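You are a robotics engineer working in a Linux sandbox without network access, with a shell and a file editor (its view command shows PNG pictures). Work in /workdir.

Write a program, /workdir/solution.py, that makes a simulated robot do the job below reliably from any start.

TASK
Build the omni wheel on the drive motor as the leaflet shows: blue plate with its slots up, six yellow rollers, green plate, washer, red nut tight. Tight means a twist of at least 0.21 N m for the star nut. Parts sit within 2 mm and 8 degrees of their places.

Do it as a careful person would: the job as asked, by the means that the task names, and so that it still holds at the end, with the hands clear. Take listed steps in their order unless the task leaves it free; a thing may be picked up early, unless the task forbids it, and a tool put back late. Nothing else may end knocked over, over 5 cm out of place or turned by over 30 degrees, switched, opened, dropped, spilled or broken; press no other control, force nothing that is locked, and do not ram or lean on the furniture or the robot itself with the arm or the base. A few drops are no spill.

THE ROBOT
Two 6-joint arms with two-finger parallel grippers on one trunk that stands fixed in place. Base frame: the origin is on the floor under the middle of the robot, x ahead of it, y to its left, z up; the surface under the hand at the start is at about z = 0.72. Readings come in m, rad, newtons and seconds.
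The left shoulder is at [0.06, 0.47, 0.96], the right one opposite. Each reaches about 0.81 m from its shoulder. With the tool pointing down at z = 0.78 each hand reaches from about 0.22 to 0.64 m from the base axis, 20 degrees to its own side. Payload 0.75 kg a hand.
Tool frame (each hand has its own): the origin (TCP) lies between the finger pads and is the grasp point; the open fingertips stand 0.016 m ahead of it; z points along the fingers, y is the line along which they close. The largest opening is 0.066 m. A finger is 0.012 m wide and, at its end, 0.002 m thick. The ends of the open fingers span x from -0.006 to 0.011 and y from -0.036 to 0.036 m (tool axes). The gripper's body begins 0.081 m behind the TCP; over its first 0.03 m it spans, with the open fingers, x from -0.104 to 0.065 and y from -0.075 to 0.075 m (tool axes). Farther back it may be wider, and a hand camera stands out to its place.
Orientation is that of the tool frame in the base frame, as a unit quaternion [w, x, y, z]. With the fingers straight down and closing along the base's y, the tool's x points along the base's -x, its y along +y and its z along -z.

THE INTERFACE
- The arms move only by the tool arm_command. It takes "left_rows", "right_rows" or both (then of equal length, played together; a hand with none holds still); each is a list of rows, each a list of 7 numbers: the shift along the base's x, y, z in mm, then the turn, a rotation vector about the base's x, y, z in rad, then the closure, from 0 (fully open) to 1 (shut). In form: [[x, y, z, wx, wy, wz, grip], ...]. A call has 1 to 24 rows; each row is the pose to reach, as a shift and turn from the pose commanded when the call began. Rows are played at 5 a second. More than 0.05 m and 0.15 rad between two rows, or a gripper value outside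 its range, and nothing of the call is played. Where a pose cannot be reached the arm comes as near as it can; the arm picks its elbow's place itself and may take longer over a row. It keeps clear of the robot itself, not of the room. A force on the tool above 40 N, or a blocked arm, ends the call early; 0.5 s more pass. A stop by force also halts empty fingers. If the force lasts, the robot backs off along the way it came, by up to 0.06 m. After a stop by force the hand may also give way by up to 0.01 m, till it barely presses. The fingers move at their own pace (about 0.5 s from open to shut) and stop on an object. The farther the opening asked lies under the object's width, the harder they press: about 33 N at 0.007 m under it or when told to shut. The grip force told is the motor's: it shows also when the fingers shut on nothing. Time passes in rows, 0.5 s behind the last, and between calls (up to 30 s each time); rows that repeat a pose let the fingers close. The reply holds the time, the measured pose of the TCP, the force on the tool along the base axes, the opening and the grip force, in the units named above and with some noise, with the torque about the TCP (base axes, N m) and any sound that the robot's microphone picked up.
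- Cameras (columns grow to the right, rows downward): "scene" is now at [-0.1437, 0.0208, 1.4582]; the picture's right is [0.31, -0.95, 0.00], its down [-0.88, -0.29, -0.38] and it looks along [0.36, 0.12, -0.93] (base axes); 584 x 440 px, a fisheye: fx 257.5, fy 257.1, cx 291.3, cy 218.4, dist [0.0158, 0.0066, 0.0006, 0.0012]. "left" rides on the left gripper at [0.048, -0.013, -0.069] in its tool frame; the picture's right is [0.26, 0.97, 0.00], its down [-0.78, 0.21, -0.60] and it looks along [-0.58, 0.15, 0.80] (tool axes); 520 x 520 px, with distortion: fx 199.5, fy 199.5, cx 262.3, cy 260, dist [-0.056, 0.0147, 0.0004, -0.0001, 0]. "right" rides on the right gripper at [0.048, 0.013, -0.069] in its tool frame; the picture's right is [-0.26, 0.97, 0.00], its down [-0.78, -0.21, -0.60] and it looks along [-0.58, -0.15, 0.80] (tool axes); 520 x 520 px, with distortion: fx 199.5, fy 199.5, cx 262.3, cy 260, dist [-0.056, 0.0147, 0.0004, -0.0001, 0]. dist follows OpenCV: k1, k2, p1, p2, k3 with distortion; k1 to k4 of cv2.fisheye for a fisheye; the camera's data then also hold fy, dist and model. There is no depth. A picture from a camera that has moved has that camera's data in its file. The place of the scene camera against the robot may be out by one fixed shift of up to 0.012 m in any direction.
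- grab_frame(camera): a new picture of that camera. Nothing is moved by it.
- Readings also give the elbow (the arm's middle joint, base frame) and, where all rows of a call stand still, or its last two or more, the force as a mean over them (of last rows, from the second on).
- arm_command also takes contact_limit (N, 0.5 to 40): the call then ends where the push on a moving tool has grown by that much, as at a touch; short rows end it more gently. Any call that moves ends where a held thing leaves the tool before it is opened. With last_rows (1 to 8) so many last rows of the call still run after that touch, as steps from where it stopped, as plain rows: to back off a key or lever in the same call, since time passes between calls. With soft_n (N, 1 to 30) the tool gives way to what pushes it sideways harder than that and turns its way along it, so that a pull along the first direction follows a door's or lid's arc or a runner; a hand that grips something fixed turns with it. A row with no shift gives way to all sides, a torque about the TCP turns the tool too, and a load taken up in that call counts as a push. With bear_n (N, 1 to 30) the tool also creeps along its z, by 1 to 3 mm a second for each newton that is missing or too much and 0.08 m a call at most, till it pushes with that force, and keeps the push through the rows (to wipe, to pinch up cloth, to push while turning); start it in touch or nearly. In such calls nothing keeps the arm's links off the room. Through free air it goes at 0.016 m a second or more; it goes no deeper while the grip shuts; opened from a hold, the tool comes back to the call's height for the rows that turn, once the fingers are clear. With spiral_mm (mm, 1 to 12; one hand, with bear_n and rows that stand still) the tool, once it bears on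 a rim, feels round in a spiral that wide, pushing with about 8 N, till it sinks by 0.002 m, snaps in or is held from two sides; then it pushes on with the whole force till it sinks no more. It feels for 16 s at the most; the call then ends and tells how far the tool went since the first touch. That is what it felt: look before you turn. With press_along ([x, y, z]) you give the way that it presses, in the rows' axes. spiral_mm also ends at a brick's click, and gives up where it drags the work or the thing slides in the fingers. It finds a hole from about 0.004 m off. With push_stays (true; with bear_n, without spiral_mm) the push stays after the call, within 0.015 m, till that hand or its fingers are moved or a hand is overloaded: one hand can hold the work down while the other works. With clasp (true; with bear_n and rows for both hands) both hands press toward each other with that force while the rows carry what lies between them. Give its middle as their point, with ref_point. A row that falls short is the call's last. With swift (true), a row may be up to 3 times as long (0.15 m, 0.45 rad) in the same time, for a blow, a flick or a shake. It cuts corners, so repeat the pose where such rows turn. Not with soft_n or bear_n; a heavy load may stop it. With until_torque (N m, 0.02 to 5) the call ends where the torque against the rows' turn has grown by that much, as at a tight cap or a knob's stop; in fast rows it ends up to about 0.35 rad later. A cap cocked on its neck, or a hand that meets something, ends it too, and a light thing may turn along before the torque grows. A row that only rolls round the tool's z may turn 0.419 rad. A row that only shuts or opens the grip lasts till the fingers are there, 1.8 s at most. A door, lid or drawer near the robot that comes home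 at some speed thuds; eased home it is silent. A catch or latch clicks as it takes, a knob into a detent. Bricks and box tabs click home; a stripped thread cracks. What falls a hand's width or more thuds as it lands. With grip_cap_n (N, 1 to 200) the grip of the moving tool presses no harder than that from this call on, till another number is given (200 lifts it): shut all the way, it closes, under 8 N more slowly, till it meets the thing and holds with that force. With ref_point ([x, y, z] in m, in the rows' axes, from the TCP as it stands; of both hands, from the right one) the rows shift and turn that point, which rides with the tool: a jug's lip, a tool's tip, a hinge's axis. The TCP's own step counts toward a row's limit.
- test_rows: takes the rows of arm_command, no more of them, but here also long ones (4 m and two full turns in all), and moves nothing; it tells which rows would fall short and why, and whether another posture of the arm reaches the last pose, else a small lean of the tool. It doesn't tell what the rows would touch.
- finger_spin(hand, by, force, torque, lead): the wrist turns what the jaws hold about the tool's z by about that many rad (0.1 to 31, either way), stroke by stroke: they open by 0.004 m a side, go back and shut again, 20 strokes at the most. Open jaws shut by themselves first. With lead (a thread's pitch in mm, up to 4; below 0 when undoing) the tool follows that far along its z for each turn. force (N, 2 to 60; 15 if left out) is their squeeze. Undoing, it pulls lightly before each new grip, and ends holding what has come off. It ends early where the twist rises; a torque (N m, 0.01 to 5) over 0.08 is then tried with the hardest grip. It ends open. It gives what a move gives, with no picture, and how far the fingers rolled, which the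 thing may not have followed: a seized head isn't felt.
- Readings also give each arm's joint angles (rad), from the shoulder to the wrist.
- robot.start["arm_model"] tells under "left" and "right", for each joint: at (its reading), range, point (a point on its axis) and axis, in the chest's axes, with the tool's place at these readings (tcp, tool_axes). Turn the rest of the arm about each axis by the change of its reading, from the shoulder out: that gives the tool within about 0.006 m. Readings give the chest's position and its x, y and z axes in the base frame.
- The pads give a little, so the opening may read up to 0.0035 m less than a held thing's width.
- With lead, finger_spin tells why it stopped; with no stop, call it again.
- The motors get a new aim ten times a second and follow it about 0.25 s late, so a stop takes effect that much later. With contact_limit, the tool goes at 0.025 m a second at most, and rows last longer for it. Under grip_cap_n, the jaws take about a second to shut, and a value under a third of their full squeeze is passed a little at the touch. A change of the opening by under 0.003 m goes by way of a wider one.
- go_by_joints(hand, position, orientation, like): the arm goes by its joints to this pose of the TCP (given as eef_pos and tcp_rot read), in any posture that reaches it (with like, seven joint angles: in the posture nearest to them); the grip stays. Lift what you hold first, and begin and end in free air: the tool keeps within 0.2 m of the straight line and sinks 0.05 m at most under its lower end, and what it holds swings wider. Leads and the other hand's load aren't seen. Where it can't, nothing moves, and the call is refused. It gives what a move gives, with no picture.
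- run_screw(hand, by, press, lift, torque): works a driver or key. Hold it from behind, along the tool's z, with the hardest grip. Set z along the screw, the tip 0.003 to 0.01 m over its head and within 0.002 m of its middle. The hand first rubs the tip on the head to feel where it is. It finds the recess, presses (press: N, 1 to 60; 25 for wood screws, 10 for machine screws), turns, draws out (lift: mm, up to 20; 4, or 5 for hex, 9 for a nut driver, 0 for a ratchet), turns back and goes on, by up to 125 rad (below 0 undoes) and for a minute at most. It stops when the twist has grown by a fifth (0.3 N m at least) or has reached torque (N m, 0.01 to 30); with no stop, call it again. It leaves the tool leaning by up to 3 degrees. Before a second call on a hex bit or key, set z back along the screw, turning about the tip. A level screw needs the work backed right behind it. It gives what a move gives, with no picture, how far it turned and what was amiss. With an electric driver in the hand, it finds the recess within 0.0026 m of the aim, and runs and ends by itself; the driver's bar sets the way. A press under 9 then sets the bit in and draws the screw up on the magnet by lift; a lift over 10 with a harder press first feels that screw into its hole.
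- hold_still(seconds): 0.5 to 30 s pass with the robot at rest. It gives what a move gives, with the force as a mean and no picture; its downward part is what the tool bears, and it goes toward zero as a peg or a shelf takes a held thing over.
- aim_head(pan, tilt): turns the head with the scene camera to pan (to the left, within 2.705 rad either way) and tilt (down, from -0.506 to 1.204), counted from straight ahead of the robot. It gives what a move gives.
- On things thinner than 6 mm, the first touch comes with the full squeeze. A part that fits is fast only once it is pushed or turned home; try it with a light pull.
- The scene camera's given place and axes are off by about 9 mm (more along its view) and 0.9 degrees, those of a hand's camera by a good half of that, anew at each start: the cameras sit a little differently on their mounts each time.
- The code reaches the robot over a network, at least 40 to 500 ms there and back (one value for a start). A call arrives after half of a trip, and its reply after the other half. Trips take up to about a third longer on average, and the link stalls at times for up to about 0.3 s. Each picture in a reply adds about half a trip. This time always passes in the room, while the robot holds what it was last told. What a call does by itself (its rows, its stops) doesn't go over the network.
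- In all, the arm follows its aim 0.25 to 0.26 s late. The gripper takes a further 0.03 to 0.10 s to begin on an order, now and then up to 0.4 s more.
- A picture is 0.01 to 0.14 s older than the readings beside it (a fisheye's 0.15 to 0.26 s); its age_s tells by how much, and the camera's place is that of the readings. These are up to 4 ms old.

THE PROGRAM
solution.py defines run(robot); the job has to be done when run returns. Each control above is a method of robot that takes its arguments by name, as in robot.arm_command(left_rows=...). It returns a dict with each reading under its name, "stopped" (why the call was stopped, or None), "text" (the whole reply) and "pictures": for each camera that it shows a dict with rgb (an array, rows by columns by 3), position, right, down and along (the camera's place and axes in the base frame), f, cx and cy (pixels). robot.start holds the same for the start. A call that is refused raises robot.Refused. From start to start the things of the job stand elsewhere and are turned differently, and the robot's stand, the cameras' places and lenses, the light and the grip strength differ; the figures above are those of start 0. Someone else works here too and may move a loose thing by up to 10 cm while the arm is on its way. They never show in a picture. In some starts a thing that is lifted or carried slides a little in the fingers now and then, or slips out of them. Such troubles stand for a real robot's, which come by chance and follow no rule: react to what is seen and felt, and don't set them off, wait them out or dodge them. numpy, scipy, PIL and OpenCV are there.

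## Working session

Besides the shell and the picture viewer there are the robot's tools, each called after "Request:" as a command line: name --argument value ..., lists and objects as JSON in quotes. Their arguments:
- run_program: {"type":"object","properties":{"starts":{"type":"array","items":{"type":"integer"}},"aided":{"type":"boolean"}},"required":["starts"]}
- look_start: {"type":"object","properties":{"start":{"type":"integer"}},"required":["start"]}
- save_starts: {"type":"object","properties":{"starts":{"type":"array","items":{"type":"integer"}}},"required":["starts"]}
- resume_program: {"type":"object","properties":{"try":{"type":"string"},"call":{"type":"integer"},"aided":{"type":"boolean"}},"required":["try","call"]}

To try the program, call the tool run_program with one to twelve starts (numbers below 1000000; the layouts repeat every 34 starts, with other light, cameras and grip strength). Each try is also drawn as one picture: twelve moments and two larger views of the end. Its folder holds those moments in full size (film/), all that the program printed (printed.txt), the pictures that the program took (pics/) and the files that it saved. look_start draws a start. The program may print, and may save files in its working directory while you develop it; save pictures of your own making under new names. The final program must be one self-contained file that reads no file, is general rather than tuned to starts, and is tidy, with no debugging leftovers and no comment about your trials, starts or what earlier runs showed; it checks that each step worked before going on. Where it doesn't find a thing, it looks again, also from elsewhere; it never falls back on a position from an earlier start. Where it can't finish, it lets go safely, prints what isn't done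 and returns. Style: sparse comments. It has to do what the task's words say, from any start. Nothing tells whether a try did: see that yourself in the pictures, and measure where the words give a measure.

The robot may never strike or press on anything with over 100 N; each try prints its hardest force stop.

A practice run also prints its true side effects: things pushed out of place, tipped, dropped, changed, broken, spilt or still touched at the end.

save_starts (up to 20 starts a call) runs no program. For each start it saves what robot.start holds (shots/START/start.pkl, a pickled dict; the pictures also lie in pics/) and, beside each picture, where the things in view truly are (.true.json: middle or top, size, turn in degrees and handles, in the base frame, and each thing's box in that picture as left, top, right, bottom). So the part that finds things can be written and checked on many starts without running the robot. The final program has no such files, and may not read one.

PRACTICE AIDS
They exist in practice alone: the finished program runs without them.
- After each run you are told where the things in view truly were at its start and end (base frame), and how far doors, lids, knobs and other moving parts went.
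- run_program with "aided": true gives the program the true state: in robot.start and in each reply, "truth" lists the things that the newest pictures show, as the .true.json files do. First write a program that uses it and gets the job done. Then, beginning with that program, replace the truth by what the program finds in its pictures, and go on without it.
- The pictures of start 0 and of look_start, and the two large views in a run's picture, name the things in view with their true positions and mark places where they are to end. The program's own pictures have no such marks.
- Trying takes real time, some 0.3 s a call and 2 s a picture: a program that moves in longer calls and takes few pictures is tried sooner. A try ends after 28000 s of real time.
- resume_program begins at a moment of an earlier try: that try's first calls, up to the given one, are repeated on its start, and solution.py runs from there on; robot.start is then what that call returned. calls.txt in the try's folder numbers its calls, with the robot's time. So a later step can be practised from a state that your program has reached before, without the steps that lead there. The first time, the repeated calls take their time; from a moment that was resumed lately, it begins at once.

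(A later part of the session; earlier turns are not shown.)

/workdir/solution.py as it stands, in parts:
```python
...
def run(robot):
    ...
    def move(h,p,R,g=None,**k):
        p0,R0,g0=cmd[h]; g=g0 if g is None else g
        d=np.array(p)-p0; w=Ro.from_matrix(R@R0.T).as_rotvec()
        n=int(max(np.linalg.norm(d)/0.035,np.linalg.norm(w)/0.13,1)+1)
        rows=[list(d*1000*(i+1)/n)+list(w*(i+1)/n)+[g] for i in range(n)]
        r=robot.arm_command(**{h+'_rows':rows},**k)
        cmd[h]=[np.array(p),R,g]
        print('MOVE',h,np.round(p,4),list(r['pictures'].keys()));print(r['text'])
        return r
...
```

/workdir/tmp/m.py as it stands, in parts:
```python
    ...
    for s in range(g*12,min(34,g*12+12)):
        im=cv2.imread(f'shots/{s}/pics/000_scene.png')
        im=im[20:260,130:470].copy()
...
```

View /workdir/tmp/a.png

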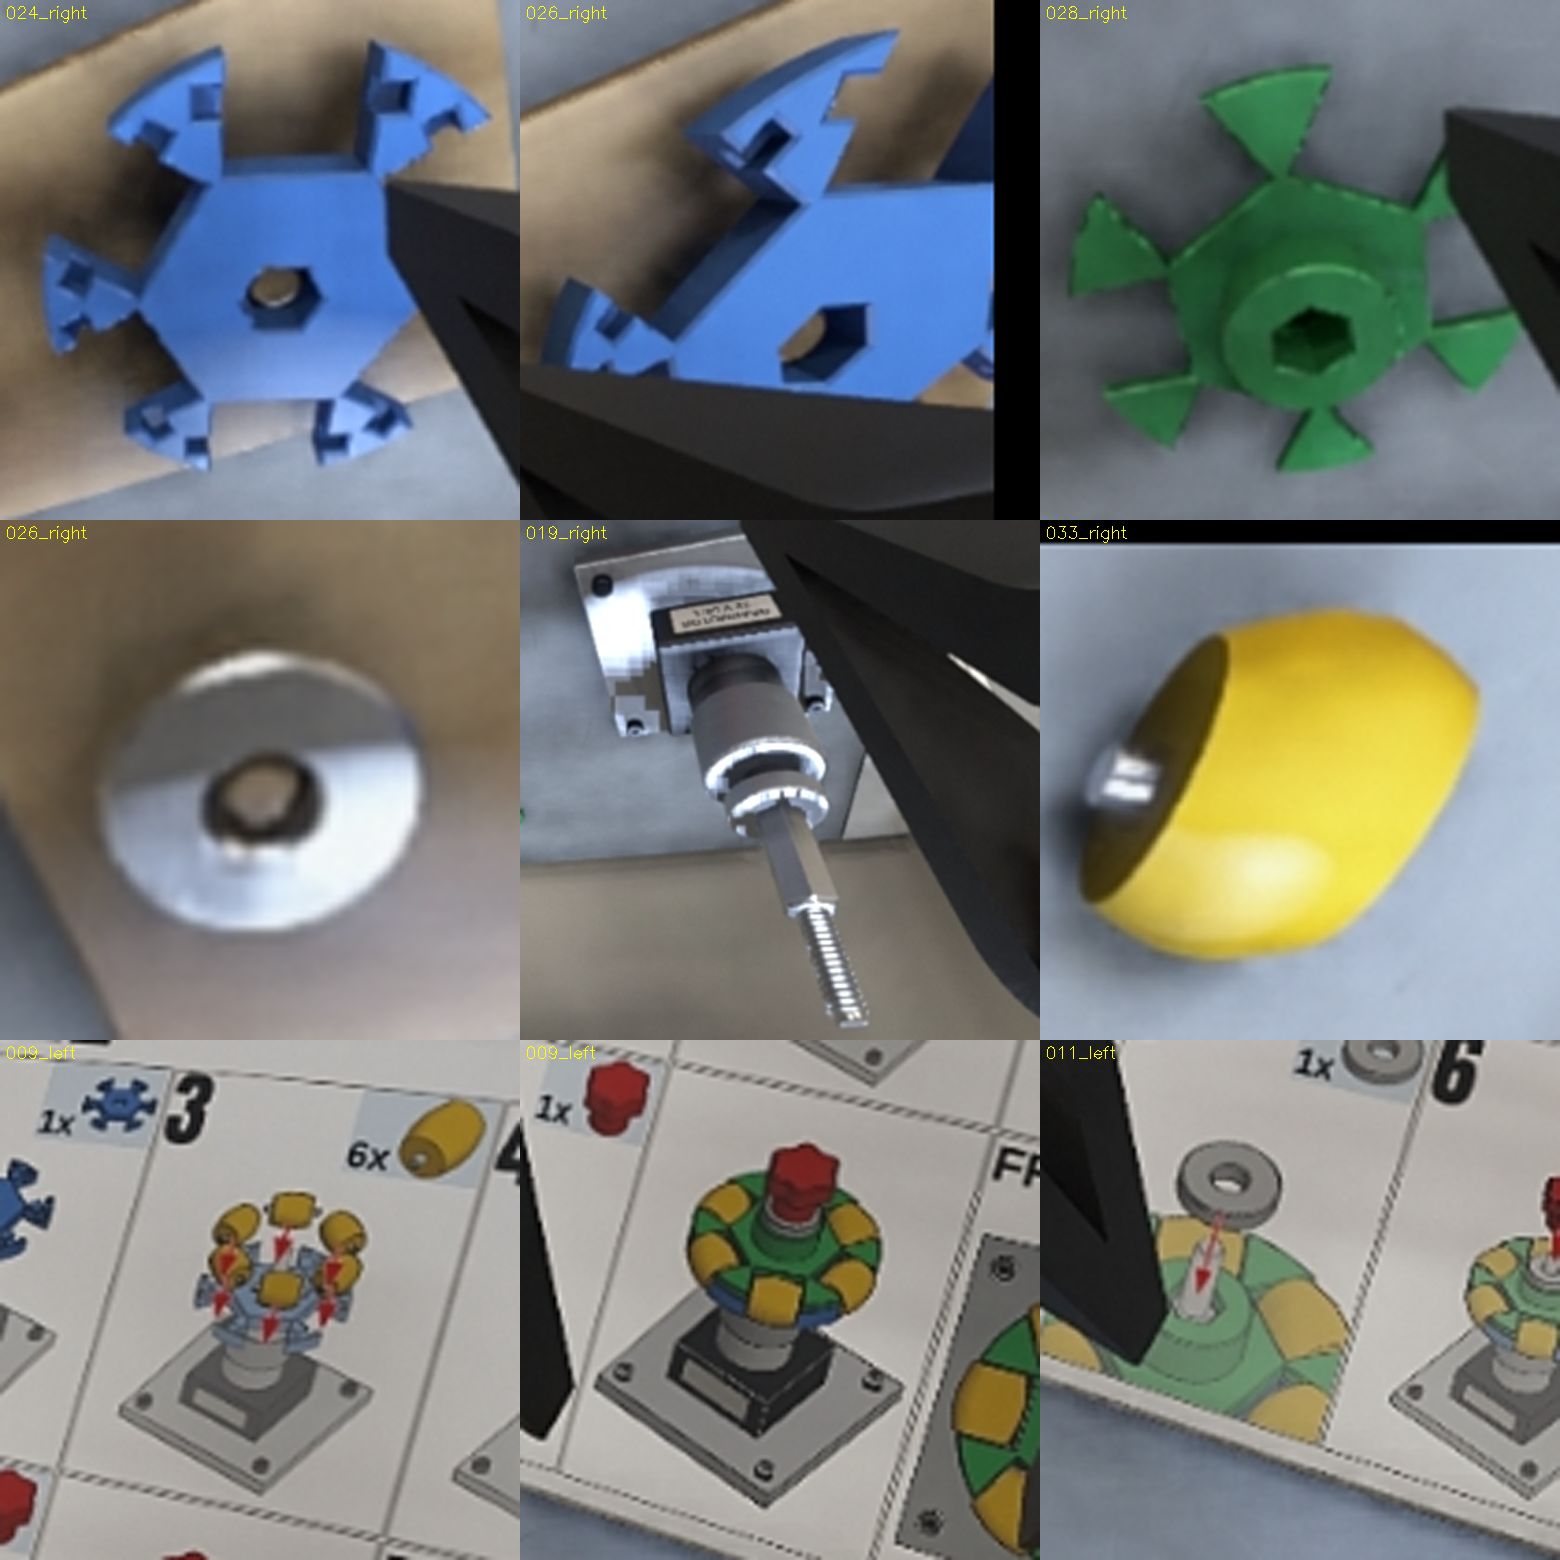

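```bash
cd /workdir; mkdir -p dev; cat > dev/cam.py <<'E'
import numpy as np, cv2, json, pickle
from scipy.spatial.transform import Rotation as Ro
def rot(v): return Ro.from_rotvec(v).as_matrix()
def loadpic(path):
    d=json.load(open(path[:-4]+'.json')); d['rgb']=cv2.imread(path)[:,:,::-1].copy()
    for k in('position','right','down','along','dist'): d[k]=np.array(d[k],float)
    return d
def camR(p):
    R=np.array([p['right'],p['down'],p['along']]).T
    u,s,v=np.linalg.svd(R); return u@v
def projc(p,X):
    X=np.asarray(X,float); d=p['dist']
    if p['model']=='fisheye':
        r=np.hypot(X[...,0],X[...,1]); t=np.arctan2(r,X[...,2]); t2=t*t
        s=t*(1+t2*(d[0]+t2*(d[1]+t2*(d[2]+t2*d[3]))))/np.maximum(r,1e-12)
        x,y=X[...,0]*s,X[...,1]*s
    else:
        a,b=X[...,0]/X[...,2],X[...,1]/X[...,2]; r2=a*a+b*b; k=1+r2*(d[0]+r2*(d[1]+r2*d[4]))
        x=a*k+2*d[2]*a*b+d[3]*(r2+2*a*a); y=b*k+d[2]*(r2+2*b*b)+2*d[3]*a*b
    return np.stack([x*p['f']+p['cx'],y*p['fy']+p['cy']],-1)
def proj(p,X): return projc(p,(np.asarray(X,float)-p['position'])@camR(p))
def rayc(p,uv):
    uv=np.asarray(uv,float); x=(uv[...,0]-p['cx'])/p['f']; y=(uv[...,1]-p['cy'])/p['fy']; d=p['dist']
    if p['model']=='fisheye':
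        rd=np.hypot(x,y); t=rd.copy()
        for _ in range(10): t2=t*t; t=rd/(1+t2*(d[0]+t2*(d[1]+t2*(d[2]+t2*d[3]))))
        s=np.sin(t)/np.maximum(rd,1e-12); return np.stack([x*s,y*s,np.cos(t)],-1)
    a,b=x.copy(),y.copy()
    for _ in range(20):
        r2=a*a+b*b; k=1+r2*(d[0]+r2*(d[1]+r2*d[4]))
        a,b=(x-2*d[2]*a*b-d[3]*(r2+2*a*a))/k,(y-d[2]*(r2+2*b*b)-2*d[3]*a*b)/k
    v=np.stack([a,b,np.ones_like(a)],-1); return v/np.linalg.norm(v,axis=-1,keepdims=True)
def ray(p,uv): return rayc(p,uv)@camR(p).T
def hit(p,uv,z):
    r=ray(p,uv); return p['position']+r*((z-p['position'][2])/r[...,2])[...,None]
def ortho(p,x0,x1,y0,y1,z,res):
    xs=np.arange(x1,x0,-res); ys=np.arange(y1,y0,-res)
    X,Y=np.meshgrid(xs,ys,indexing='ij'); uv=proj(p,np.stack([X,Y,X*0+z],-1)).astype(np.float32)
    return cv2.remap(p['rgb'],uv[...,0],uv[...,1],cv2.INTER_CUBIC)
E
cat > tmp/o.py <<'E'
import sys; sys.path.insert(0,'dev')
from cam import *
ims=[]
for s in range(34):
    p=loadpic(f'shots/{s}/pics/000_scene.png')
    im=ortho(p,0.36,0.68,-0.26,0.34,0.725,0.002)[:,:,::-1].copy()
    for sy in(0.47,-0.47):
        cv2.circle(im,(int((0.34-sy)/0.002),int((0.68-0.06)/0.002)),300,(0,0,255),1)
    for x in (0.4,0.5,0.6):
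        for y in(-0.2,-0.1,0,0.1,0.2,0.3): cv2.circle(im,(int((0.34-y)/0.002),int((0.68-x)/0.002)),1,(0,255,255),-1)
    cv2.putText(im,str(s),(5,20),0,0.6,(255,0,255),2); ims.append(im)
ims.append(ims[0]*0)
cv2.imwrite('tmp/a.png',np.vstack([np.hstack(ims[i:i+5]) for i in range(0,35,5)]))
for s in range(34):
    d=pickle.load(open(f'shots/{s}/start.pkl','rb')); print(s,d['chest position'],d['head pan, tilt'],d['left_eef_pos'],d['right_eef_pos'],d['arm_model']['left']['point'][1],np.round([d['pictures']['left'][k] for k in('f','cx','cy')],1),d['pictures']['left']['dist'][:2])
E
python3 tmp/o.py | head -12
```

```text
0 [-0.0001, 0.0, 0.96] [0.318, 1.182] [0.2692, 0.1077, 1.0799] [0.3332, -0.116, 0.9958] [0.06, 0.47, 0.0] [199.5 262.3 260. ] [-0.056   0.0147]
1 [0.0002, 0.0, 0.9599] [-0.283, 0.581] [0.3227, 0.1455, 1.0532] [0.313, -0.1656, 1.0968] [0.06, 0.47, 0.0] [199.5 262.3 260. ] [-0.056   0.0147]
2 [-0.0001, -0.0001, 0.96] [-0.035, 1.154] [0.3184, 0.1532, 1.0587] [0.3697, -0.1931, 0.9958] [0.06, 0.47, 0.0] [199.5 262.3 260. ] [-0.056   0.0147]
3 [-0.0001, 0.0001, 0.96] [0.846, 0.668] [0.3388, 0.4475, 1.0675] [0.287, 0.0023, 1.0256] [0.06, 0.47, 0.0] [199.5 262.3 260. ] [-0.056   0.0147]
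4 [-0.0002, -0.0002, 0.9601] [-0.117, 1.082] [0.3517, 0.0168, 0.9934] [0.3188, -0.2712, 1.0892] [0.06, 0.47, 0.0] [199.5 262.3 260. ] [-0.056   0.0147]
5 [0.0001, -0.0, 0.96] [-0.162, 1.183] [0.3219, 0.1465, 1.0178] [0.3562, -0.2177, 1.0633] [0.06, 0.47, 0.0] [199.5 262.3 260. ] [-0.056   0.0147]
6 [0.0, 0.0, 0.96] [0.616, 1.201] [0.4015, 0.2281, 1.0182] [0.3403, -0.0922, 0.9953] [0.06, 0.47, 0.0] [199.5 262.3 260. ] [-0.056   0.0147]
7 [-0.0, -0.0002, 0.9601] [-0.19, 0.857] [0.3424, 0.0874, 1.0325] [0.3602, -0.2109, 1.0598] [0.06, 0.47, 0.0] [199.5 262.3 260. ] [-0.056   0.0147]
8 [0.0002, 0.0001, 0.9601] [0.105, 1.201] [0.2818, 0.0662, 1.0776] [0.3556, -0.2193, 1.0603] [0.06, 0.47, 0.0] [199.5 262.3 260. ] [-0.056   0.0147]
9 [-0.0, -0.0, 0.96] [0.386, 1.138] [0.3077, 0.1751, 1.1067] [0.346, -0.0679, 1.036] [0.06, 0.47, 0.0] [199.5 262.3 260. ] [-0.056   0.0147]
10 [-0.0, -0.0002, 0.96] [0.307, 0.998] [0.3452, 0.0775, 1.029] [0.3128, -0.1647, 1.0373] [0.06, 0.47, 0.0] [199.5 262.3 260. ] [-0.056   0.0147]
11 [-0.0, -0.0, 0.9599] [-0.195, 1.201] [0.334, 0.1139, 0.9962] [0.3271, -0.1318, 0.9958] [0.06, 0.47, 0.0] [199.5 262.3 260. ] [-0.056   0.0147]
```

View /workdir/tmp/a.png

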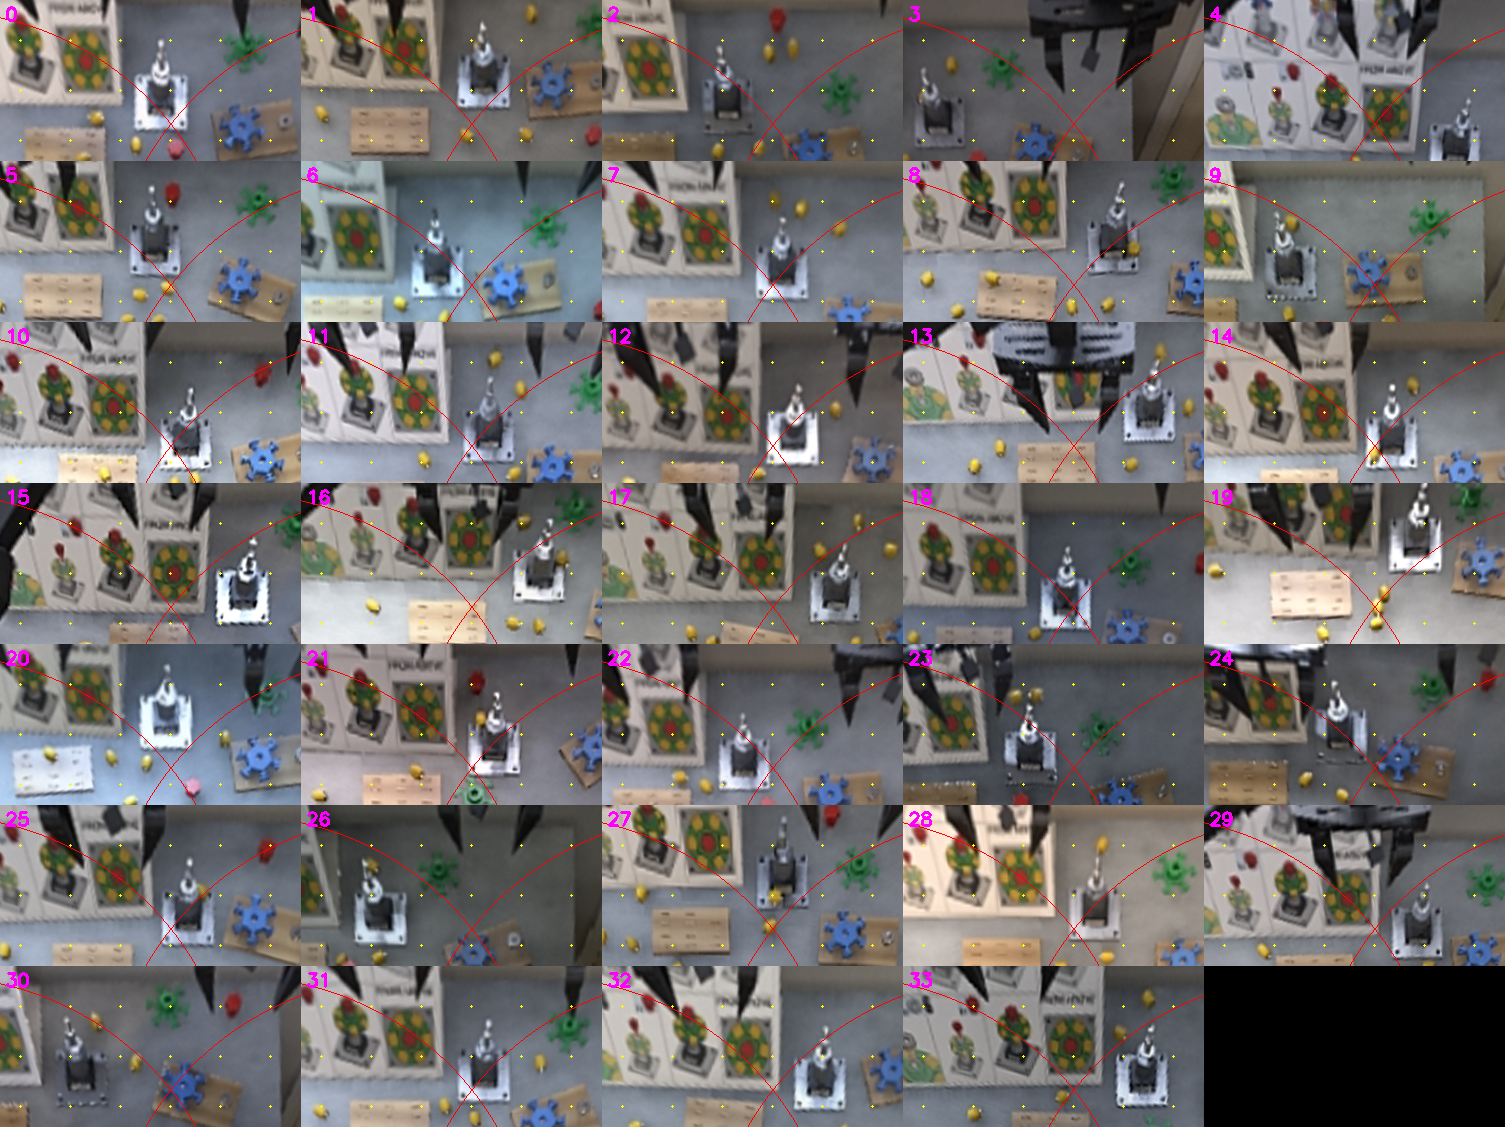

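```bash
cd /workdir; cat > dev/xlib.py <<'E'
import numpy as np, pickle, time
from scipy.spatial.transform import Rotation as Ro
np.set_printoptions(precision=4,suppress=True,linewidth=200)
DOWN=np.diag([-1.,1,-1])
def q2R(q): return Ro.from_quat([q[1],q[2],q[3],q[0]]).as_matrix()
def rot(v): return Ro.from_rotvec(v).as_matrix()
def rv(R): return Ro.from_matrix(R).as_rotvec()
SH={'left':np.array([0.06,0.47,0.96]),'right':np.array([0.06,-0.47,0.96])}
def ori(yaw,lean=0,side=0): return rot([0,0,yaw])@rot([0,-lean,0])@rot([side,0,0])@DOWN
def az(h,p): return np.arctan2(p[1]-SH[h][1],p[0]-SH[h][0])
class X:
    def __init__(s,robot):
        s.r=robot; s.last=robot.start; s.log=[]; s.shots=[]
        s.cmd={h:[np.array(s.last[h+'_eef_pos']),q2R(s.last[h+'_tcp_rot']),0.] for h in SH}
    def pose(s,h): return np.array(s.last[h+'_eef_pos']),q2R(s.last[h+'_tcp_rot'])
    def rows(s,h,poses,**k):
        p0,R0,g0=s.cmd[h]
        rows=[[float(x) for x in list((np.array(p)-p0)*1000)+list(rv(R@R0.T))+[g]] for p,R,g in poses]
        s.last=s.r.arm_command(**{h+'_rows':rows},**k)
        s.cmd[h]=[np.array(poses[-1][0],float),poses[-1][1],poses[-1][2]]
        s.log.append((h,[x for x in s.cmd[h]],{k:v for k,v in s.last.items() if k not in('pictures','truth')}))
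        if s.last['stopped']: print('STOPPED',s.last['stopped'])
        return s.last
    def move(s,h,p,R=None,g=None,step=0.035,hold=0,**k):
        p0,R0,g0=s.cmd[h]; g=g0 if g is None else g; R=R0 if R is None else R
        d=np.array(p)-p0; w=rv(R@R0.T)
        n=int(max(np.linalg.norm(d)/step,np.linalg.norm(w)/0.13)+1)
        P=[(p0+d*(i+1)/n,rot(w*(i+1)/n)@R0,g) for i in range(n)]; P+=[P[-1]]*hold
        for i in range(0,len(P),24): s.rows(h,P[i:i+24],**k)
        return s.last
    def show(s,h,tag=''):
        p,R=s.pose(h); c=s.cmd[h]
        print(tag,'t',s.last['clock'],'cmd',c[0],'err mm',np.round((p-c[0])*1000,1),'deg',np.round(np.degrees(rv(R@c[1].T)),2),'F',s.last[h+'_wrist_force'],'T',s.last[h+'_ft_torque'],'o',s.last[h+'_opening'],s.last[h+'_grip_force'])
    def shot(s,c,tag=''):
        r=s.r.grab_frame(camera=c); s.shots.append(dict(cam=c,tag=tag,pic=r['pictures'][c],truth=r.get('truth'),read={k:v for k,v in s.last.items() if k not in('pictures','truth','text')})); return r['pictures'][c]
    def save(s): pickle.dump((s.log,s.shots,s.r.start.get('arm_model')),open('log.pkl','wb'))
E
cat > tmp/e.py <<'E'
def run(robot):
    x=X(robot); h='right'; t0=time.time()
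    P=np.array([0.44,-0.10,0.88]); R=ori(az(h,P),0.35)
    x.move(h,P,R); x.show(h,'arr')
    for i in range(3):
        x.last=robot.hold_still(seconds=2); x.show(h,'hold')
    a=az(h,P); er=np.array([np.cos(a),np.sin(a),0]); et=np.array([-np.sin(a),np.cos(a),0]); ez=np.array([0,0,1.])
    B=np.array([er,et,ez])
    for nm,e in(('r',er),('t',et),('z',ez)):
        for k in [2,4,6,8,10,12,10,8,6,4,2,0,-2,-4,-6,-8,-10,-6,-3,0]:
            x.move(h,P+e*k/1000)
            p,Rm=x.pose(h); print(nm,k,np.round(B@(p-P)*1000,1),np.round(B@x.last[h+'_wrist_force'],1),np.round(np.degrees(B@rv(Rm@R.T)),2),x.last[h+'_joint angles'])
    print(time.time()-t0)
    print(robot.test_rows(right_rows=[[300,0,0,0,0,0,0]]))
    print(robot.test_rows(right_rows=[[0,0,0,0,0,0,0]]))
    print(robot.hold_still(seconds=1)['text'])
    print(robot.aim_head(pan=0,tilt=0.9)['pictures'].keys())
    x.save()
E
cat dev/xlib.py tmp/e.py > solution.py
```

```text
(no output)
```

Request:
run_program --starts '[0]'

```text
start 0: the program ran to its end; ended at 62 s after 68 calls; force stops 0; side effects: none; picture: runs/004_start0/film.png
truly, at the start (base frame, m): slotted plate middle [0.392, -0.138, 0.742], turned -71.0 degrees; wheel roller middle [0.278, 0.31, 0.73], turned -59.0 degrees; wheel roller middle [0.281, 0.178, 0.73], turned 8.0 degrees; wheel roller middle [0.286, 0.049, 0.73], turned -111.0 degrees; wheel roller middle [0.364, 0.063, 0.73], turned -4.0 degrees; wheel roller middle [0.332, 0.163, 0.739], turned 120.0 degrees; wheel roller middle [0.417, 0.138, 0.73], turned 88.0 degrees; cover plate middle [0.558, -0.148, 0.728], turned 31.0 degrees; thick washer middle [0.406, -0.222, 0.741], turned -81.0 degrees; star nut middle [0.355, -0.014, 0.732],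 turned 143.0 degrees; plate holder middle [0.397, -0.167, 0.731], turned -81.0 degrees; roller holder middle [0.355, 0.2, 0.726], turned -90.0 degrees; wheel leaflet middle [0.543, 0.301, 0.853], turned -90.0 degrees
truly, at the end (base frame, m): slotted plate middle [0.392, -0.138, 0.742], turned -71.0 degrees; wheel roller middle [0.278, 0.31, 0.73], turned -59.0 degrees; wheel roller middle [0.281, 0.178, 0.73], turned 8.0 degrees; wheel roller middle [0.286, 0.049, 0.73], turned -111.0 degrees; wheel roller middle [0.364, 0.063, 0.73], turned -4.0 degrees; wheel roller middle [0.332, 0.163, 0.739], turned 120.0 degrees; wheel roller middle [0.417, 0.138, 0.73], turned 88.0 degrees; cover plate middle [0.558, -0.148, 0.728], turned 31.0 degrees; thick washer middle [0.406, -0.222, 0.741], turned -81.0 degrees; star nut middle [0.355, -0.014, 0.732], turned 143.0 degrees; plate holder middle [0.397, -0.167, 0.731], turned -81.0 degrees; roller holder middle [0.355, 0.2, 0.726], turned -90.0 degrees; wheel leaflet middle [0.543, 0.301, 0.853], turned -90.0 degrees
[0.761, 0.48, 0.0, 1.531, 0.03, 0.805, -0.026]
z 4 [-2.2 -1.8  2.5] [2.1 0.  0.7] [ 1.05  0.86 -0.08] [0.761, 0.48, 0.0, 1.531, 0.03, 0.798, -0.026]
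z 2 [-1.6 -1.8  2.7] [-0.   0.1  1.2] [ 1.01  0.76 -0.09] [0.761, 0.48, 0.0, 1.531, 0.03, 0.794, -0.026]
z 0 [-0.8 -1.8  2.9] [ 2.1 -0.   2.7] [ 1.08  0.34 -0.03] [0.761, 0.48, 0.0, 1.531, 0.03, 0.789, -0.026]
z -2 [-0.3 -1.8  2.5] [ 0.7 -1.   1.8] [ 1.    0.13 -0.05] [0.761, 0.48, 0.0, 1.532, 0.03, 0.784, -0.026]
z -4 [ 0.3 -1.8  0.2] [ 0.5 -1.1  2.3] [ 1.    0.13 -0.05] [0.761, 0.483, 0.0, 1.534, 0.03, 0.777, -0.026]
z -6 [ 0.7 -1.9 -1.9] [1.1 0.  2.8] [ 1.    0.13 -0.05] [0.761, 0.489, 0.0, 1.534, 0.03, 0.773, -0.026]
z -8 [-0.2 -1.9 -3.5] [ 0.  -0.6  2. ] [ 1.04  0.24 -0.04] [0.761, 0.489, 0.0, 1.539, 0.03, 0.768, -0.026]
z -10 [-0.  -1.6 -5.7] [ 1.  -0.3  1. ] [ 1.04  0.24 -0.04] [0.761, 0.492, 0.0, 1.541, 0.03, 0.763, -0.026]
z -6 [-1.3 -1.7 -6.4] [0.1 0.1 1.2] [ 1.07  0.61 -0.08] [0.761, 0.492, 0.0, 1.543, 0.03, 0.768, -0.026]
z -3 [-2.5 -1.5 -6.8] [ 0.9 -0.3 -0.6] [ 1.05  0.86 -0.08] [0.761, 0.492, 0.0, 1.543, 0.03, 0.773, -0.026]
z 0 [-3.9 -1.4 -7.4] [ 1.8 -0.8 -2. ] [ 1.02  1.39 -0.13] [0.761, 0.492, 0.0, 1.543, 0.03, 0.782, -0.026]
82.83438348770142
{'stopped': None, 'text': 'right hand would fall short: row 1 (row 1: the arm is stretched; short by 0.131 m and 0.0 rad; no clear posture reaches the last pose from here)', 'right hand would fall short': 'row 1 (row 1: the arm is stretched; short by 0.131 m and 0.0 rad; no clear posture reaches the last pose from here)', 'pictures': {}}
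{'stopped': None, 'text': 'every row is in reach', 'every row is in reach': '', 'pictures': {}}
clock: 60.4
left_eef_pos: [0.2694, 0.1077, 1.0804]
left_tcp_rot: [-0.003, 0.002, 1.0, 0.01]
left_wrist_force: [-0.2, 0.0, -0.3]
left_mean force: [-0.16, 0.59, 0.06]
left_ft_torque: [-0.03, 0.03, -0.05]
left_opening: 0.0659
left_grip_force: 0.1
left_joint angles: [1.049, 0.227, 0.0, 1.206, -0.003, 1.73, 1.045]
left_elbow: [0.122, 0.3618, 1.2405]
right_eef_pos: [0.4381, -0.1036, 0.8728]
right_tcp_rot: [0.147, -0.37, 0.915, 0.07]
right_wrist_force: [1.0, 0.0, -0.7]
right_mean force: [0.65, 0.37, -1.42]
right_ft_torque: [0.01, -0.02, 0.02]
right_opening: 0.0658
right_grip_force: 0.0
right_joint angles: [0.761, 0.492, 0.0, 1.543, 0.03, 0.782, -0.026]
right_elbow: [0.2021, -0.3369, 1.199]
chest position: [-0.0001, 0.0, 0.96]
chest axes: [[1.0, 0.0, 0.0], [0.0, 1.0, 0.0], [0.0, 0.0, 1.0]]
head pan, tilt: [0.318, 1.182]
dict_keys([])
```

```bash
cd /workdir; cat $(ls -d runs/* | tail -1)/printed.txt | cut -c1-420 | head -68
```

```text
arr t 2.0 cmd [ 0.44 -0.1   0.88] err mm [-2.5 -0.3  3.2] deg [0.27 1.01 0.04] F [-1.4, 0.0, 1.8] T [-0.04, 0.02, -0.01] o 0.0658 0.0
hold t 4.6 cmd [ 0.44 -0.1   0.88] err mm [-2.5  0.1  2.7] deg [0.35 1.05 0.17] F [-0.8, -0.2, 2.0] T [-0.05, 0.05, -0.02] o 0.0658 0.1
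hold t 7.2 cmd [ 0.44 -0.1   0.88] err mm [-2.5  0.   2.3] deg [0.37 1.06 0.06] F [-0.9, -1.3, 1.8] T [-0.05, 0.04, -0.06] o 0.0658 0.0
hold t 9.8 cmd [ 0.44 -0.1   0.88] err mm [-2.4 -0.5  1.8] deg [0.37 1.06 0.06] F [-1.1, -0.7, 1.0] T [-0.04, 0.04, -0.03] o 0.0658 0.1
r 2 [-2.5  1.3 -0.5] [-7.3 -0.2 -1. ] [1.08 0.98 0.03] [0.768, 0.483, 0.0, 1.536, 0.028, 0.791, -0.019]
r 4 [-0.9  1.5 -1.5] [-6.8  1.2 -0.4] [1.08 0.98 0.03] [0.768, 0.49, 0.0, 1.527, 0.028, 0.792, -0.019]
r 6 [ 0.8  1.4 -1.4] [-7.2  0.8  0.1] [1.12 1.08 0.04] [0.768, 0.494, 0.0, 1.518, 0.028, 0.798, -0.019]
r 8 [ 2.9  1.2 -1.6] [-7.3  0.1  0.3] [1.12 1.08 0.04] [0.768, 0.501, 0.0, 1.506, 0.028, 0.803, -0.019]
r 10 [ 5.1  1.4 -0.8] [-7.  -0.6  0.2] [1.18 0.93 0.05] [0.768, 0.508, 0.0, 1.496, 0.028, 0.806, -0.019]
r 12 [ 6.9  1.2 -1.7] [-7.6  0.   0.6] [1.16 0.94 0.15] [0.768, 0.515, 0.0, 1.487, 0.028, 0.81, -0.021]
r 10 [ 7.2  1.2 -1.7] [-0.6 -0.5  0.4] [1.16 0.94 0.15] [0.768, 0.515, 0.0, 1.485, 0.028, 0.808, -0.019]
r 8 [ 7.   1.3 -2.6] [4.9 0.2 0.8] [1.14 0.83 0.04] [0.766, 0.515, 0.0, 1.489, 0.028, 0.805, -0.019]
r 6 [ 4.2  1.4 -6. ] [ 6.9  0.3 -0.7] [1.06 1.23 0.03] [0.768, 0.515, 0.0, 1.499, 0.028, 0.801, -0.019]
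r 4 [ 1.8  1.2 -9.1] [ 8.1  0.2 -0.8] [0.96 1.65 0.08] [0.766, 0.515, 0.0, 1.511, 0.028, 0.798, -0.019]
r 2 [-0.2  1.5 -8.7] [ 8.3  0.3 -0.6] [0.96 1.65 0.08] [0.766, 0.508, 0.0, 1.52, 0.028, 0.792, -0.019]
r 0 [-2.   1.2 -8.5] [ 7.6  0.4 -0.8] [0.96 1.65 0.08] [0.766, 0.503, 0.0, 1.529, 0.028, 0.789, -0.019]
r -2 [-4.2  1.1 -8.8] [ 8.1  0.7 -1. ] [0.96 1.65 0.08] [0.766, 0.496, 0.0, 1.541, 0.028, 0.784, -0.019]
r -4 [-6.   1.2 -9.3] [ 7.9 -0.4 -1.7] [0.96 1.65 0.08] [0.766, 0.49, 0.0, 1.552, 0.028, 0.778, -0.019]
r -6 [-7.7  1.2 -8.7] [ 8.7  0.2 -2.3] [ 1.09  1.6  -0.01] [0.766, 0.485, 0.0, 1.56, 0.028, 0.775, -0.019]
r -8 [-9.9  1.  -8.7] [ 7.9 -0.2 -2.1] [ 1.09  1.6  -0.01] [0.766, 0.478, 0.0, 1.571, 0.028, 0.771, -0.021]
r -10 [-12.    1.3  -8.7] [ 7.5  0.7 -2.7] [ 1.09  1.6  -0.01] [0.766, 0.473, 0.0, 1.581, 0.028, 0.768, -0.021]
r -6 [-11.8   1.3  -7.5] [-3.   0.5 -1.9] [ 1.09  1.6  -0.01] [0.766, 0.471, 0.0, 1.578, 0.028, 0.773, -0.021]
r -3 [-8.1  1.2 -3.1] [-5.2  0.6 -0.7] [1.01 1.12 0.02] [0.766, 0.471, 0.0, 1.564, 0.028, 0.778, -0.021]
r 0 [-5.3  1.  -0.8] [-7.4  0.8  0. ] [1.18 0.93 0.05] [0.766, 0.475, 0.0, 1.55, 0.028, 0.784, -0.021]
t 2 [-4.8  1.1 -1.4] [-7.3 -0.5  0.8] [1.18 0.93 0.05] [0.766, 0.478, 0.0, 1.548, 0.028, 0.784, -0.021]
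t 4 [-4.6  1.  -1.1] [-6.4 -0.4  0.1] [ 1.1   0.97 -0.07] [0.766, 0.478, 0.0, 1.546, 0.028, 0.785, -0.019]
t 6 [-4.4  2.5 -0.7] [-5.2 -0.5  1.3] [ 1.1   0.97 -0.07] [0.77, 0.478, 0.0, 1.545, 0.024, 0.787, -0.014]
t 8 [-4.3  4.5 -0.6] [-6.9 -0.5  1.2] [1.08 0.98 0.03] [0.775, 0.478, 0.0, 1.545, 0.023, 0.787, -0.009]
t 10 [-4.   7.2 -0.7] [-3.7 -1.1  0.9] [1.08 0.98 0.03] [0.78, 0.478, 0.0, 1.545, 0.019, 0.787, -0.002]
t 12 [-4.2  8.4 -0.7] [-3.3 -1.2  1.4] [ 1.1   0.97 -0.07] [0.784, 0.478, 0.0, 1.543, 0.017, 0.787, 0.003]
t 10 [-4.   8.5 -0.6] [-3.1 -0.3  1.6] [ 1.05  0.86 -0.08] [0.784, 0.478, 0.0, 1.543, 0.017, 0.785, 0.003]
t 8 [-3.9  8.6 -0.7] [-2.3 -0.2  0.7] [ 1.05  0.86 -0.08] [0.784, 0.478, 0.0, 1.543, 0.017, 0.785, 0.003]
t 6 [-4.   8.8 -0.6] [-3.3  0.2  1.3] [1.08 0.83 0.4 ] [0.784, 0.478, 0.0, 1.543, 0.021, 0.785, -0.002]
t 4 [-3.6  7.1 -0.5] [-3.6  0.3 -0.4] [0.99 0.87 0.28] [0.78, 0.478, 0.0, 1.543, 0.023, 0.785, -0.009]
t 2 [-3.7  5.  -0.6] [-3.   0.8  0.8] [0.99 0.87 0.28] [0.775, 0.478, 0.0, 1.543, 0.024, 0.785, -0.014]
t 0 [-3.7  3.1 -0.6] [-2.9  1.   0.4] [0.99 0.87 0.28] [0.771, 0.48, 0.0, 1.543, 0.026, 0.785, -0.019]
t -2 [-3.6  1.6 -0.6] [-4.2 -0.3  0.1] [0.99 0.87 0.28] [0.768, 0.48, 0.0, 1.543, 0.03, 0.785, -0.024]
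t -4 [-3.3 -0.2 -0.8] [-4.5  0.   1.1] [0.99 0.87 0.28] [0.763, 0.48, 0.0, 1.543, 0.031, 0.785, -0.028]
t -6 [-3.5 -1.9 -0.6] [-4.2  0.5  0.4] [1.05 0.72 0.29] [0.759, 0.48, 0.0, 1.543, 0.033, 0.785, -0.033]
t -8 [-3.3 -4.9 -0.4] [-2.7  0.8 -1. ] [1.05 0.72 0.29] [0.754, 0.48, 0.0, 1.543, 0.037, 0.785, -0.042]
t -10 [-3.4 -6.7 -0.6] [-5.   1.2  0. ] [1.12 0.84 0.15] [0.749, 0.48, 0.0, 1.541, 0.038, 0.785, -0.045]
t -6 [-3.4 -6.6 -0.5] [-1.3  0.3  0.3] [1.12 0.84 0.15] [0.749, 0.48, 0.0, 1.541, 0.038, 0.785, -0.045]
t -3 [-3.4 -6.1 -0.7] [-3.3  0.5  0.8] [ 1.16  0.82 -0.06] [0.752, 0.48, 0.0, 1.541, 0.035, 0.785, -0.037]
t 0 [-3.1 -2.3 -0.5] [-2.5 -0.5  0.1] [ 1.16  0.82 -0.06] [0.759, 0.48, 0.0, 1.541, 0.031, 0.785, -0.028]
z 2 [-3.6 -2.3 -0.7] [-2.6 -1.1 -0.2] [ 1.14  1.07 -0.07] [0.759, 0.48, 0.0, 1.541, 0.031, 0.789, -0.028]
z 4 [-5.2 -2.2 -1.2] [-4.  -0.1 -0.6] [1.15 1.45 0.  ] [0.759, 0.48, 0.0, 1.541, 0.031, 0.798, -0.028]
z 6 [-5.1 -2.1 -1. ] [-2.3  0.  -0.8] [1.15 1.45 0.  ] [0.759, 0.48, 0.0, 1.539, 0.031, 0.798, -0.028]
z 8 [-5.7 -2.1 -0.5] [-3.1 -0.6 -2. ] [ 1.13  1.71 -0.  ] [0.759, 0.48, 0.0, 1.538, 0.03, 0.806, -0.026]
z 10 [-5.5 -2.2  0.4] [-3.3  0.7 -2.1] [ 1.13  1.71 -0.  ] [0.759, 0.48, 0.0, 1.534, 0.03, 0.81, -0.026]
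z 12 [-6.1 -2.1  0.5] [-1.3 -0.2 -3.1] [ 1.16  2.08 -0.04] [0.759, 0.48, 0.0, 1.532, 0.03, 0.817, -0.026]
z 10 [-5.8 -1.8  1.3] [-1.8  0.4 -2. ] [ 1.12  1.98 -0.05] [0.759, 0.48, 0.0, 1.531, 0.03, 0.817, -0.026]
z 8 [-4.7 -2.   1.7] [ 0.6 -0.3 -1.6] [1.19 1.56 0.01] [0.759, 0.48, 0.0, 1.531, 0.03, 0.81, -0.026]
z 6 [-3.1 -2.   2.3] [ 2.3  0.6 -1.2] [1.17 1.2  0.  ] [0.761, 0.48, 0.0, 1.531, 0.03, 0.805, -0.026]
z 4 [-2.2 -1.8  2.5] [2.1 0.  0.7] [ 1.05  0.86 -0.08] [0.761, 0.48, 0.0, 1.531, 0.03, 0.798, -0.026]
z 2 [-1.6 -1.8  2.7] [-0.   0.1  1.2] [ 1.01  0.76 -0.09] [0.761, 0.48, 0.0, 1.531, 0.03, 0.794, -0.026]
z 0 [-0.8 -1.8  2.9] [ 2.1 -0.   2.7] [ 1.08  0.34 -0.03] [0.761, 0.48, 0.0, 1.531, 0.03, 0.789, -0.026]
z -2 [-0.3 -1.8  2.5] [ 0.7 -1.   1.8] [ 1.    0.13 -0.05] [0.761, 0.48, 0.0, 1.532, 0.03, 0.784, -0.026]
z -4 [ 0.3 -1.8  0.2] [ 0.5 -1.1  2.3] [ 1.    0.13 -0.05] [0.761, 0.483, 0.0, 1.534, 0.03, 0.777, -0.026]
z -6 [ 0.7 -1.9 -1.9] [1.1 0.  2.8] [ 1.    0.13 -0.05] [0.761, 0.489, 0.0, 1.534, 0.03, 0.773, -0.026]
z -8 [-0.2 -1.9 -3.5] [ 0.  -0.6  2. ] [ 1.04  0.24 -0.04] [0.761, 0.489, 0.0, 1.539, 0.03, 0.768, -0.026]
z -10 [-0.  -1.6 -5.7] [ 1.  -0.3  1. ] [ 1.04  0.24 -0.04] [0.761, 0.492, 0.0, 1.541, 0.03, 0.763, -0.026]
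z -6 [-1.3 -1.7 -6.4] [0.1 0.1 1.2] [ 1.07  0.61 -0.08] [0.761, 0.492, 0.0, 1.543, 0.03, 0.768, -0.026]
z -3 [-2.5 -1.5 -6.8] [ 0.9 -0.3 -0.6] [ 1.05  0.86 -0.08] [0.761, 0.492, 0.0, 1.543, 0.03, 0.773, -0.026]
z 0 [-3.9 -1.4 -7.4] [ 1.8 -0.8 -2. ] [ 1.02  1.39 -0.13] [0.761, 0.492, 0.0, 1.543, 0.03, 0.782, -0.026]
82.83438348770142
{'stopped': None, 'text': 'right hand would fall short: row 1 (row 1: the arm is stretched; short by 0.131 m and 0.0 rad; no clear posture reaches the last pose from here)', 'right hand would fall short': 'row 1 (row 1: the arm is stretched; short by 0.131 m and 0.0 rad; no clear posture reaches the last pose from here)', 'pictures': {}}
{'stopped': None, 'text': 'every row is in reach', 'every row is in reach': '', 'pictures': {}}
clock: 60.4
```

```bash
cd /workdir; cat > tmp/t.py <<'E'
import sys; sys.path.insert(0,'dev')
from cam import *
np.set_printoptions(precision=4,suppress=True)
P='runs/003_start0/pics/'
def tri(obs):
    A=np.zeros((3,3));b=np.zeros(3)
    L=[]
    for f,uv in obs:
        p=loadpic(P+f+'.png'); r=ray(p,uv); M=np.eye(3)-np.outer(r,r); A+=M; b+=M@p['position']; L.append(p)
    X=np.linalg.solve(A,b); return X,[np.round(proj(p,X)-o[1],1) for p,o in zip(L,obs)]
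print('tip',tri([('019_right',(391,450)),('031_right',(410,464)),('033_right',(415,492)),('017_right',(319,224))]))
print('hex top',tri([('019_right',(375,398)),('031_right',(394,418)),('033_right',(395,437)),('017_right',(315,213))]))
print('collar',tri([('019_right',(360,349)),('031_right',(378,374)),('033_right',(377,389)),('017_right',(311,203))]))
print('bolt',tri([('019_right',(278,250)),('031_right',(300,277)),('033_right',(295,284)),('017_right',(257,154))]))
print('blue',tri([('022_right',(305,232)),('024_right',(311,232)),('026_right',(465,197)),('017_right',(153,167))]))
print('washer',tri([('019_right',(73,290)),('026_right',(302,247)),('017_right',(101,195))]))
E
python3 tmp/t.py
cat > tmp/e.py <<'E'
def run(robot):
    x=X(robot); h='right'; t0=time.time()
    T={t['name']:t for t in robot.start['truth']} if isinstance(robot.start['truth'],list) else {t['name']:t for t in robot.start['truth']['things']}
    robot.aim_head(pan=0,tilt=0.95)
    x.shot('scene')
    B=np.array(T['slotted plate']['centre']); M=np.array(T['wheel leaflet']['centre'])+[-0.07,-0.28,0]; M[2]=0.84
    for yaw,lean,side,d,off in[(0,0,0,0.06,0),(0,0,0,0.04,0.01),(0,-0.4,0,0.05,0),(0,0.4,0,0.04,0.02),(-0.9,0,0,0.05,0.01),(-1.8,0,0,0.05,0.01),(-2.6,0,0,0.05,0.01),(-2.6,-0.4,0,0.05,0.01),(0.9,0,0,0.05,0.01),(0,0,0.35,0.05,0.01),(0,0,-0.35,0.05,0.01),(0,0,0,0.05,0.01)]:
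        R=ori(az(h,B)+yaw,lean,side)
        p=B+[0,0,d]-R[:,0]*(-off)*-1
        x.move(h,p,R,hold=1); x.show(h); x.shot(h,'blue')
    x.move(h,p+[0,0,0.1])
    for yaw,lean,back,up in[(0,0.3,0.0,0.05),(0,0.3,0.03,0.02),(0,0.0,0.07,0.02),(-0.9,0.4,0.0,0.04),(0.9,0.4,0.0,0.04),(0,0.4,0.04,0.03)]:
        a=az(h,M); R=ori(a+yaw,lean)
        p=M+[0,0,up]-back*np.array([np.cos(a+yaw),np.sin(a+yaw),0])
        x.move(h,p,R,hold=1); x.show(h); x.shot(h,'motor')
    for g in(0.4,0.7,1.0):
        x.move(h,p+[0,0,0.03],R,g,hold=3); x.show(h); x.shot(h,'fing')
    print(time.time()-t0)
    x.save()
E
cat dev/xlib.py tmp/e.py > solution.py
```

```text
tip (array([0.451 , 0.0216, 0.8471]), [array([1.4, 1. ]), array([1.9, 0.1]), array([ 2.8, -0.9]), array([-3.7,  1.4])])
hex top (array([0.4518, 0.0231, 0.8266]), [array([1.5, 1.5]), array([ 1.2, -0.6]), array([ 2.2, -1.1]), array([-3.2,  1.2])])
collar (array([0.4539, 0.0248, 0.7994]), [array([1.4, 3.6]), array([ 1. , -0.6]), array([ 1.6, -3. ]), array([-2.9,  0.7])])
bolt (array([ 0.4116, -0.0167,  0.7285]), [array([1.2, 0.6]), array([ 1.7, -0.4]), array([ 0.6, -0.9]), array([-2.6,  0.7])])
blue (array([ 0.3928, -0.128 ,  0.745 ]), [array([ 1.9, -1.1]), array([1.7, 1.9]), array([-2.6, -4.2]), array([-1.1,  1.7])])
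washer (array([ 0.403 , -0.2129,  0.7405]), [array([3., 2.]), array([ 0.8, -7.4]), array([-2.3,  1.7])])
```

```bash
cd /workdir; sed -i 's/\[-0.07,-0.28,0\]; M\[2\]=0.84/[-0.085,-0.287,0]; M[2]=0.847/' tmp/e.py; cat dev/xlib.py tmp/e.py > solution.py
```

```text
(no output)
```

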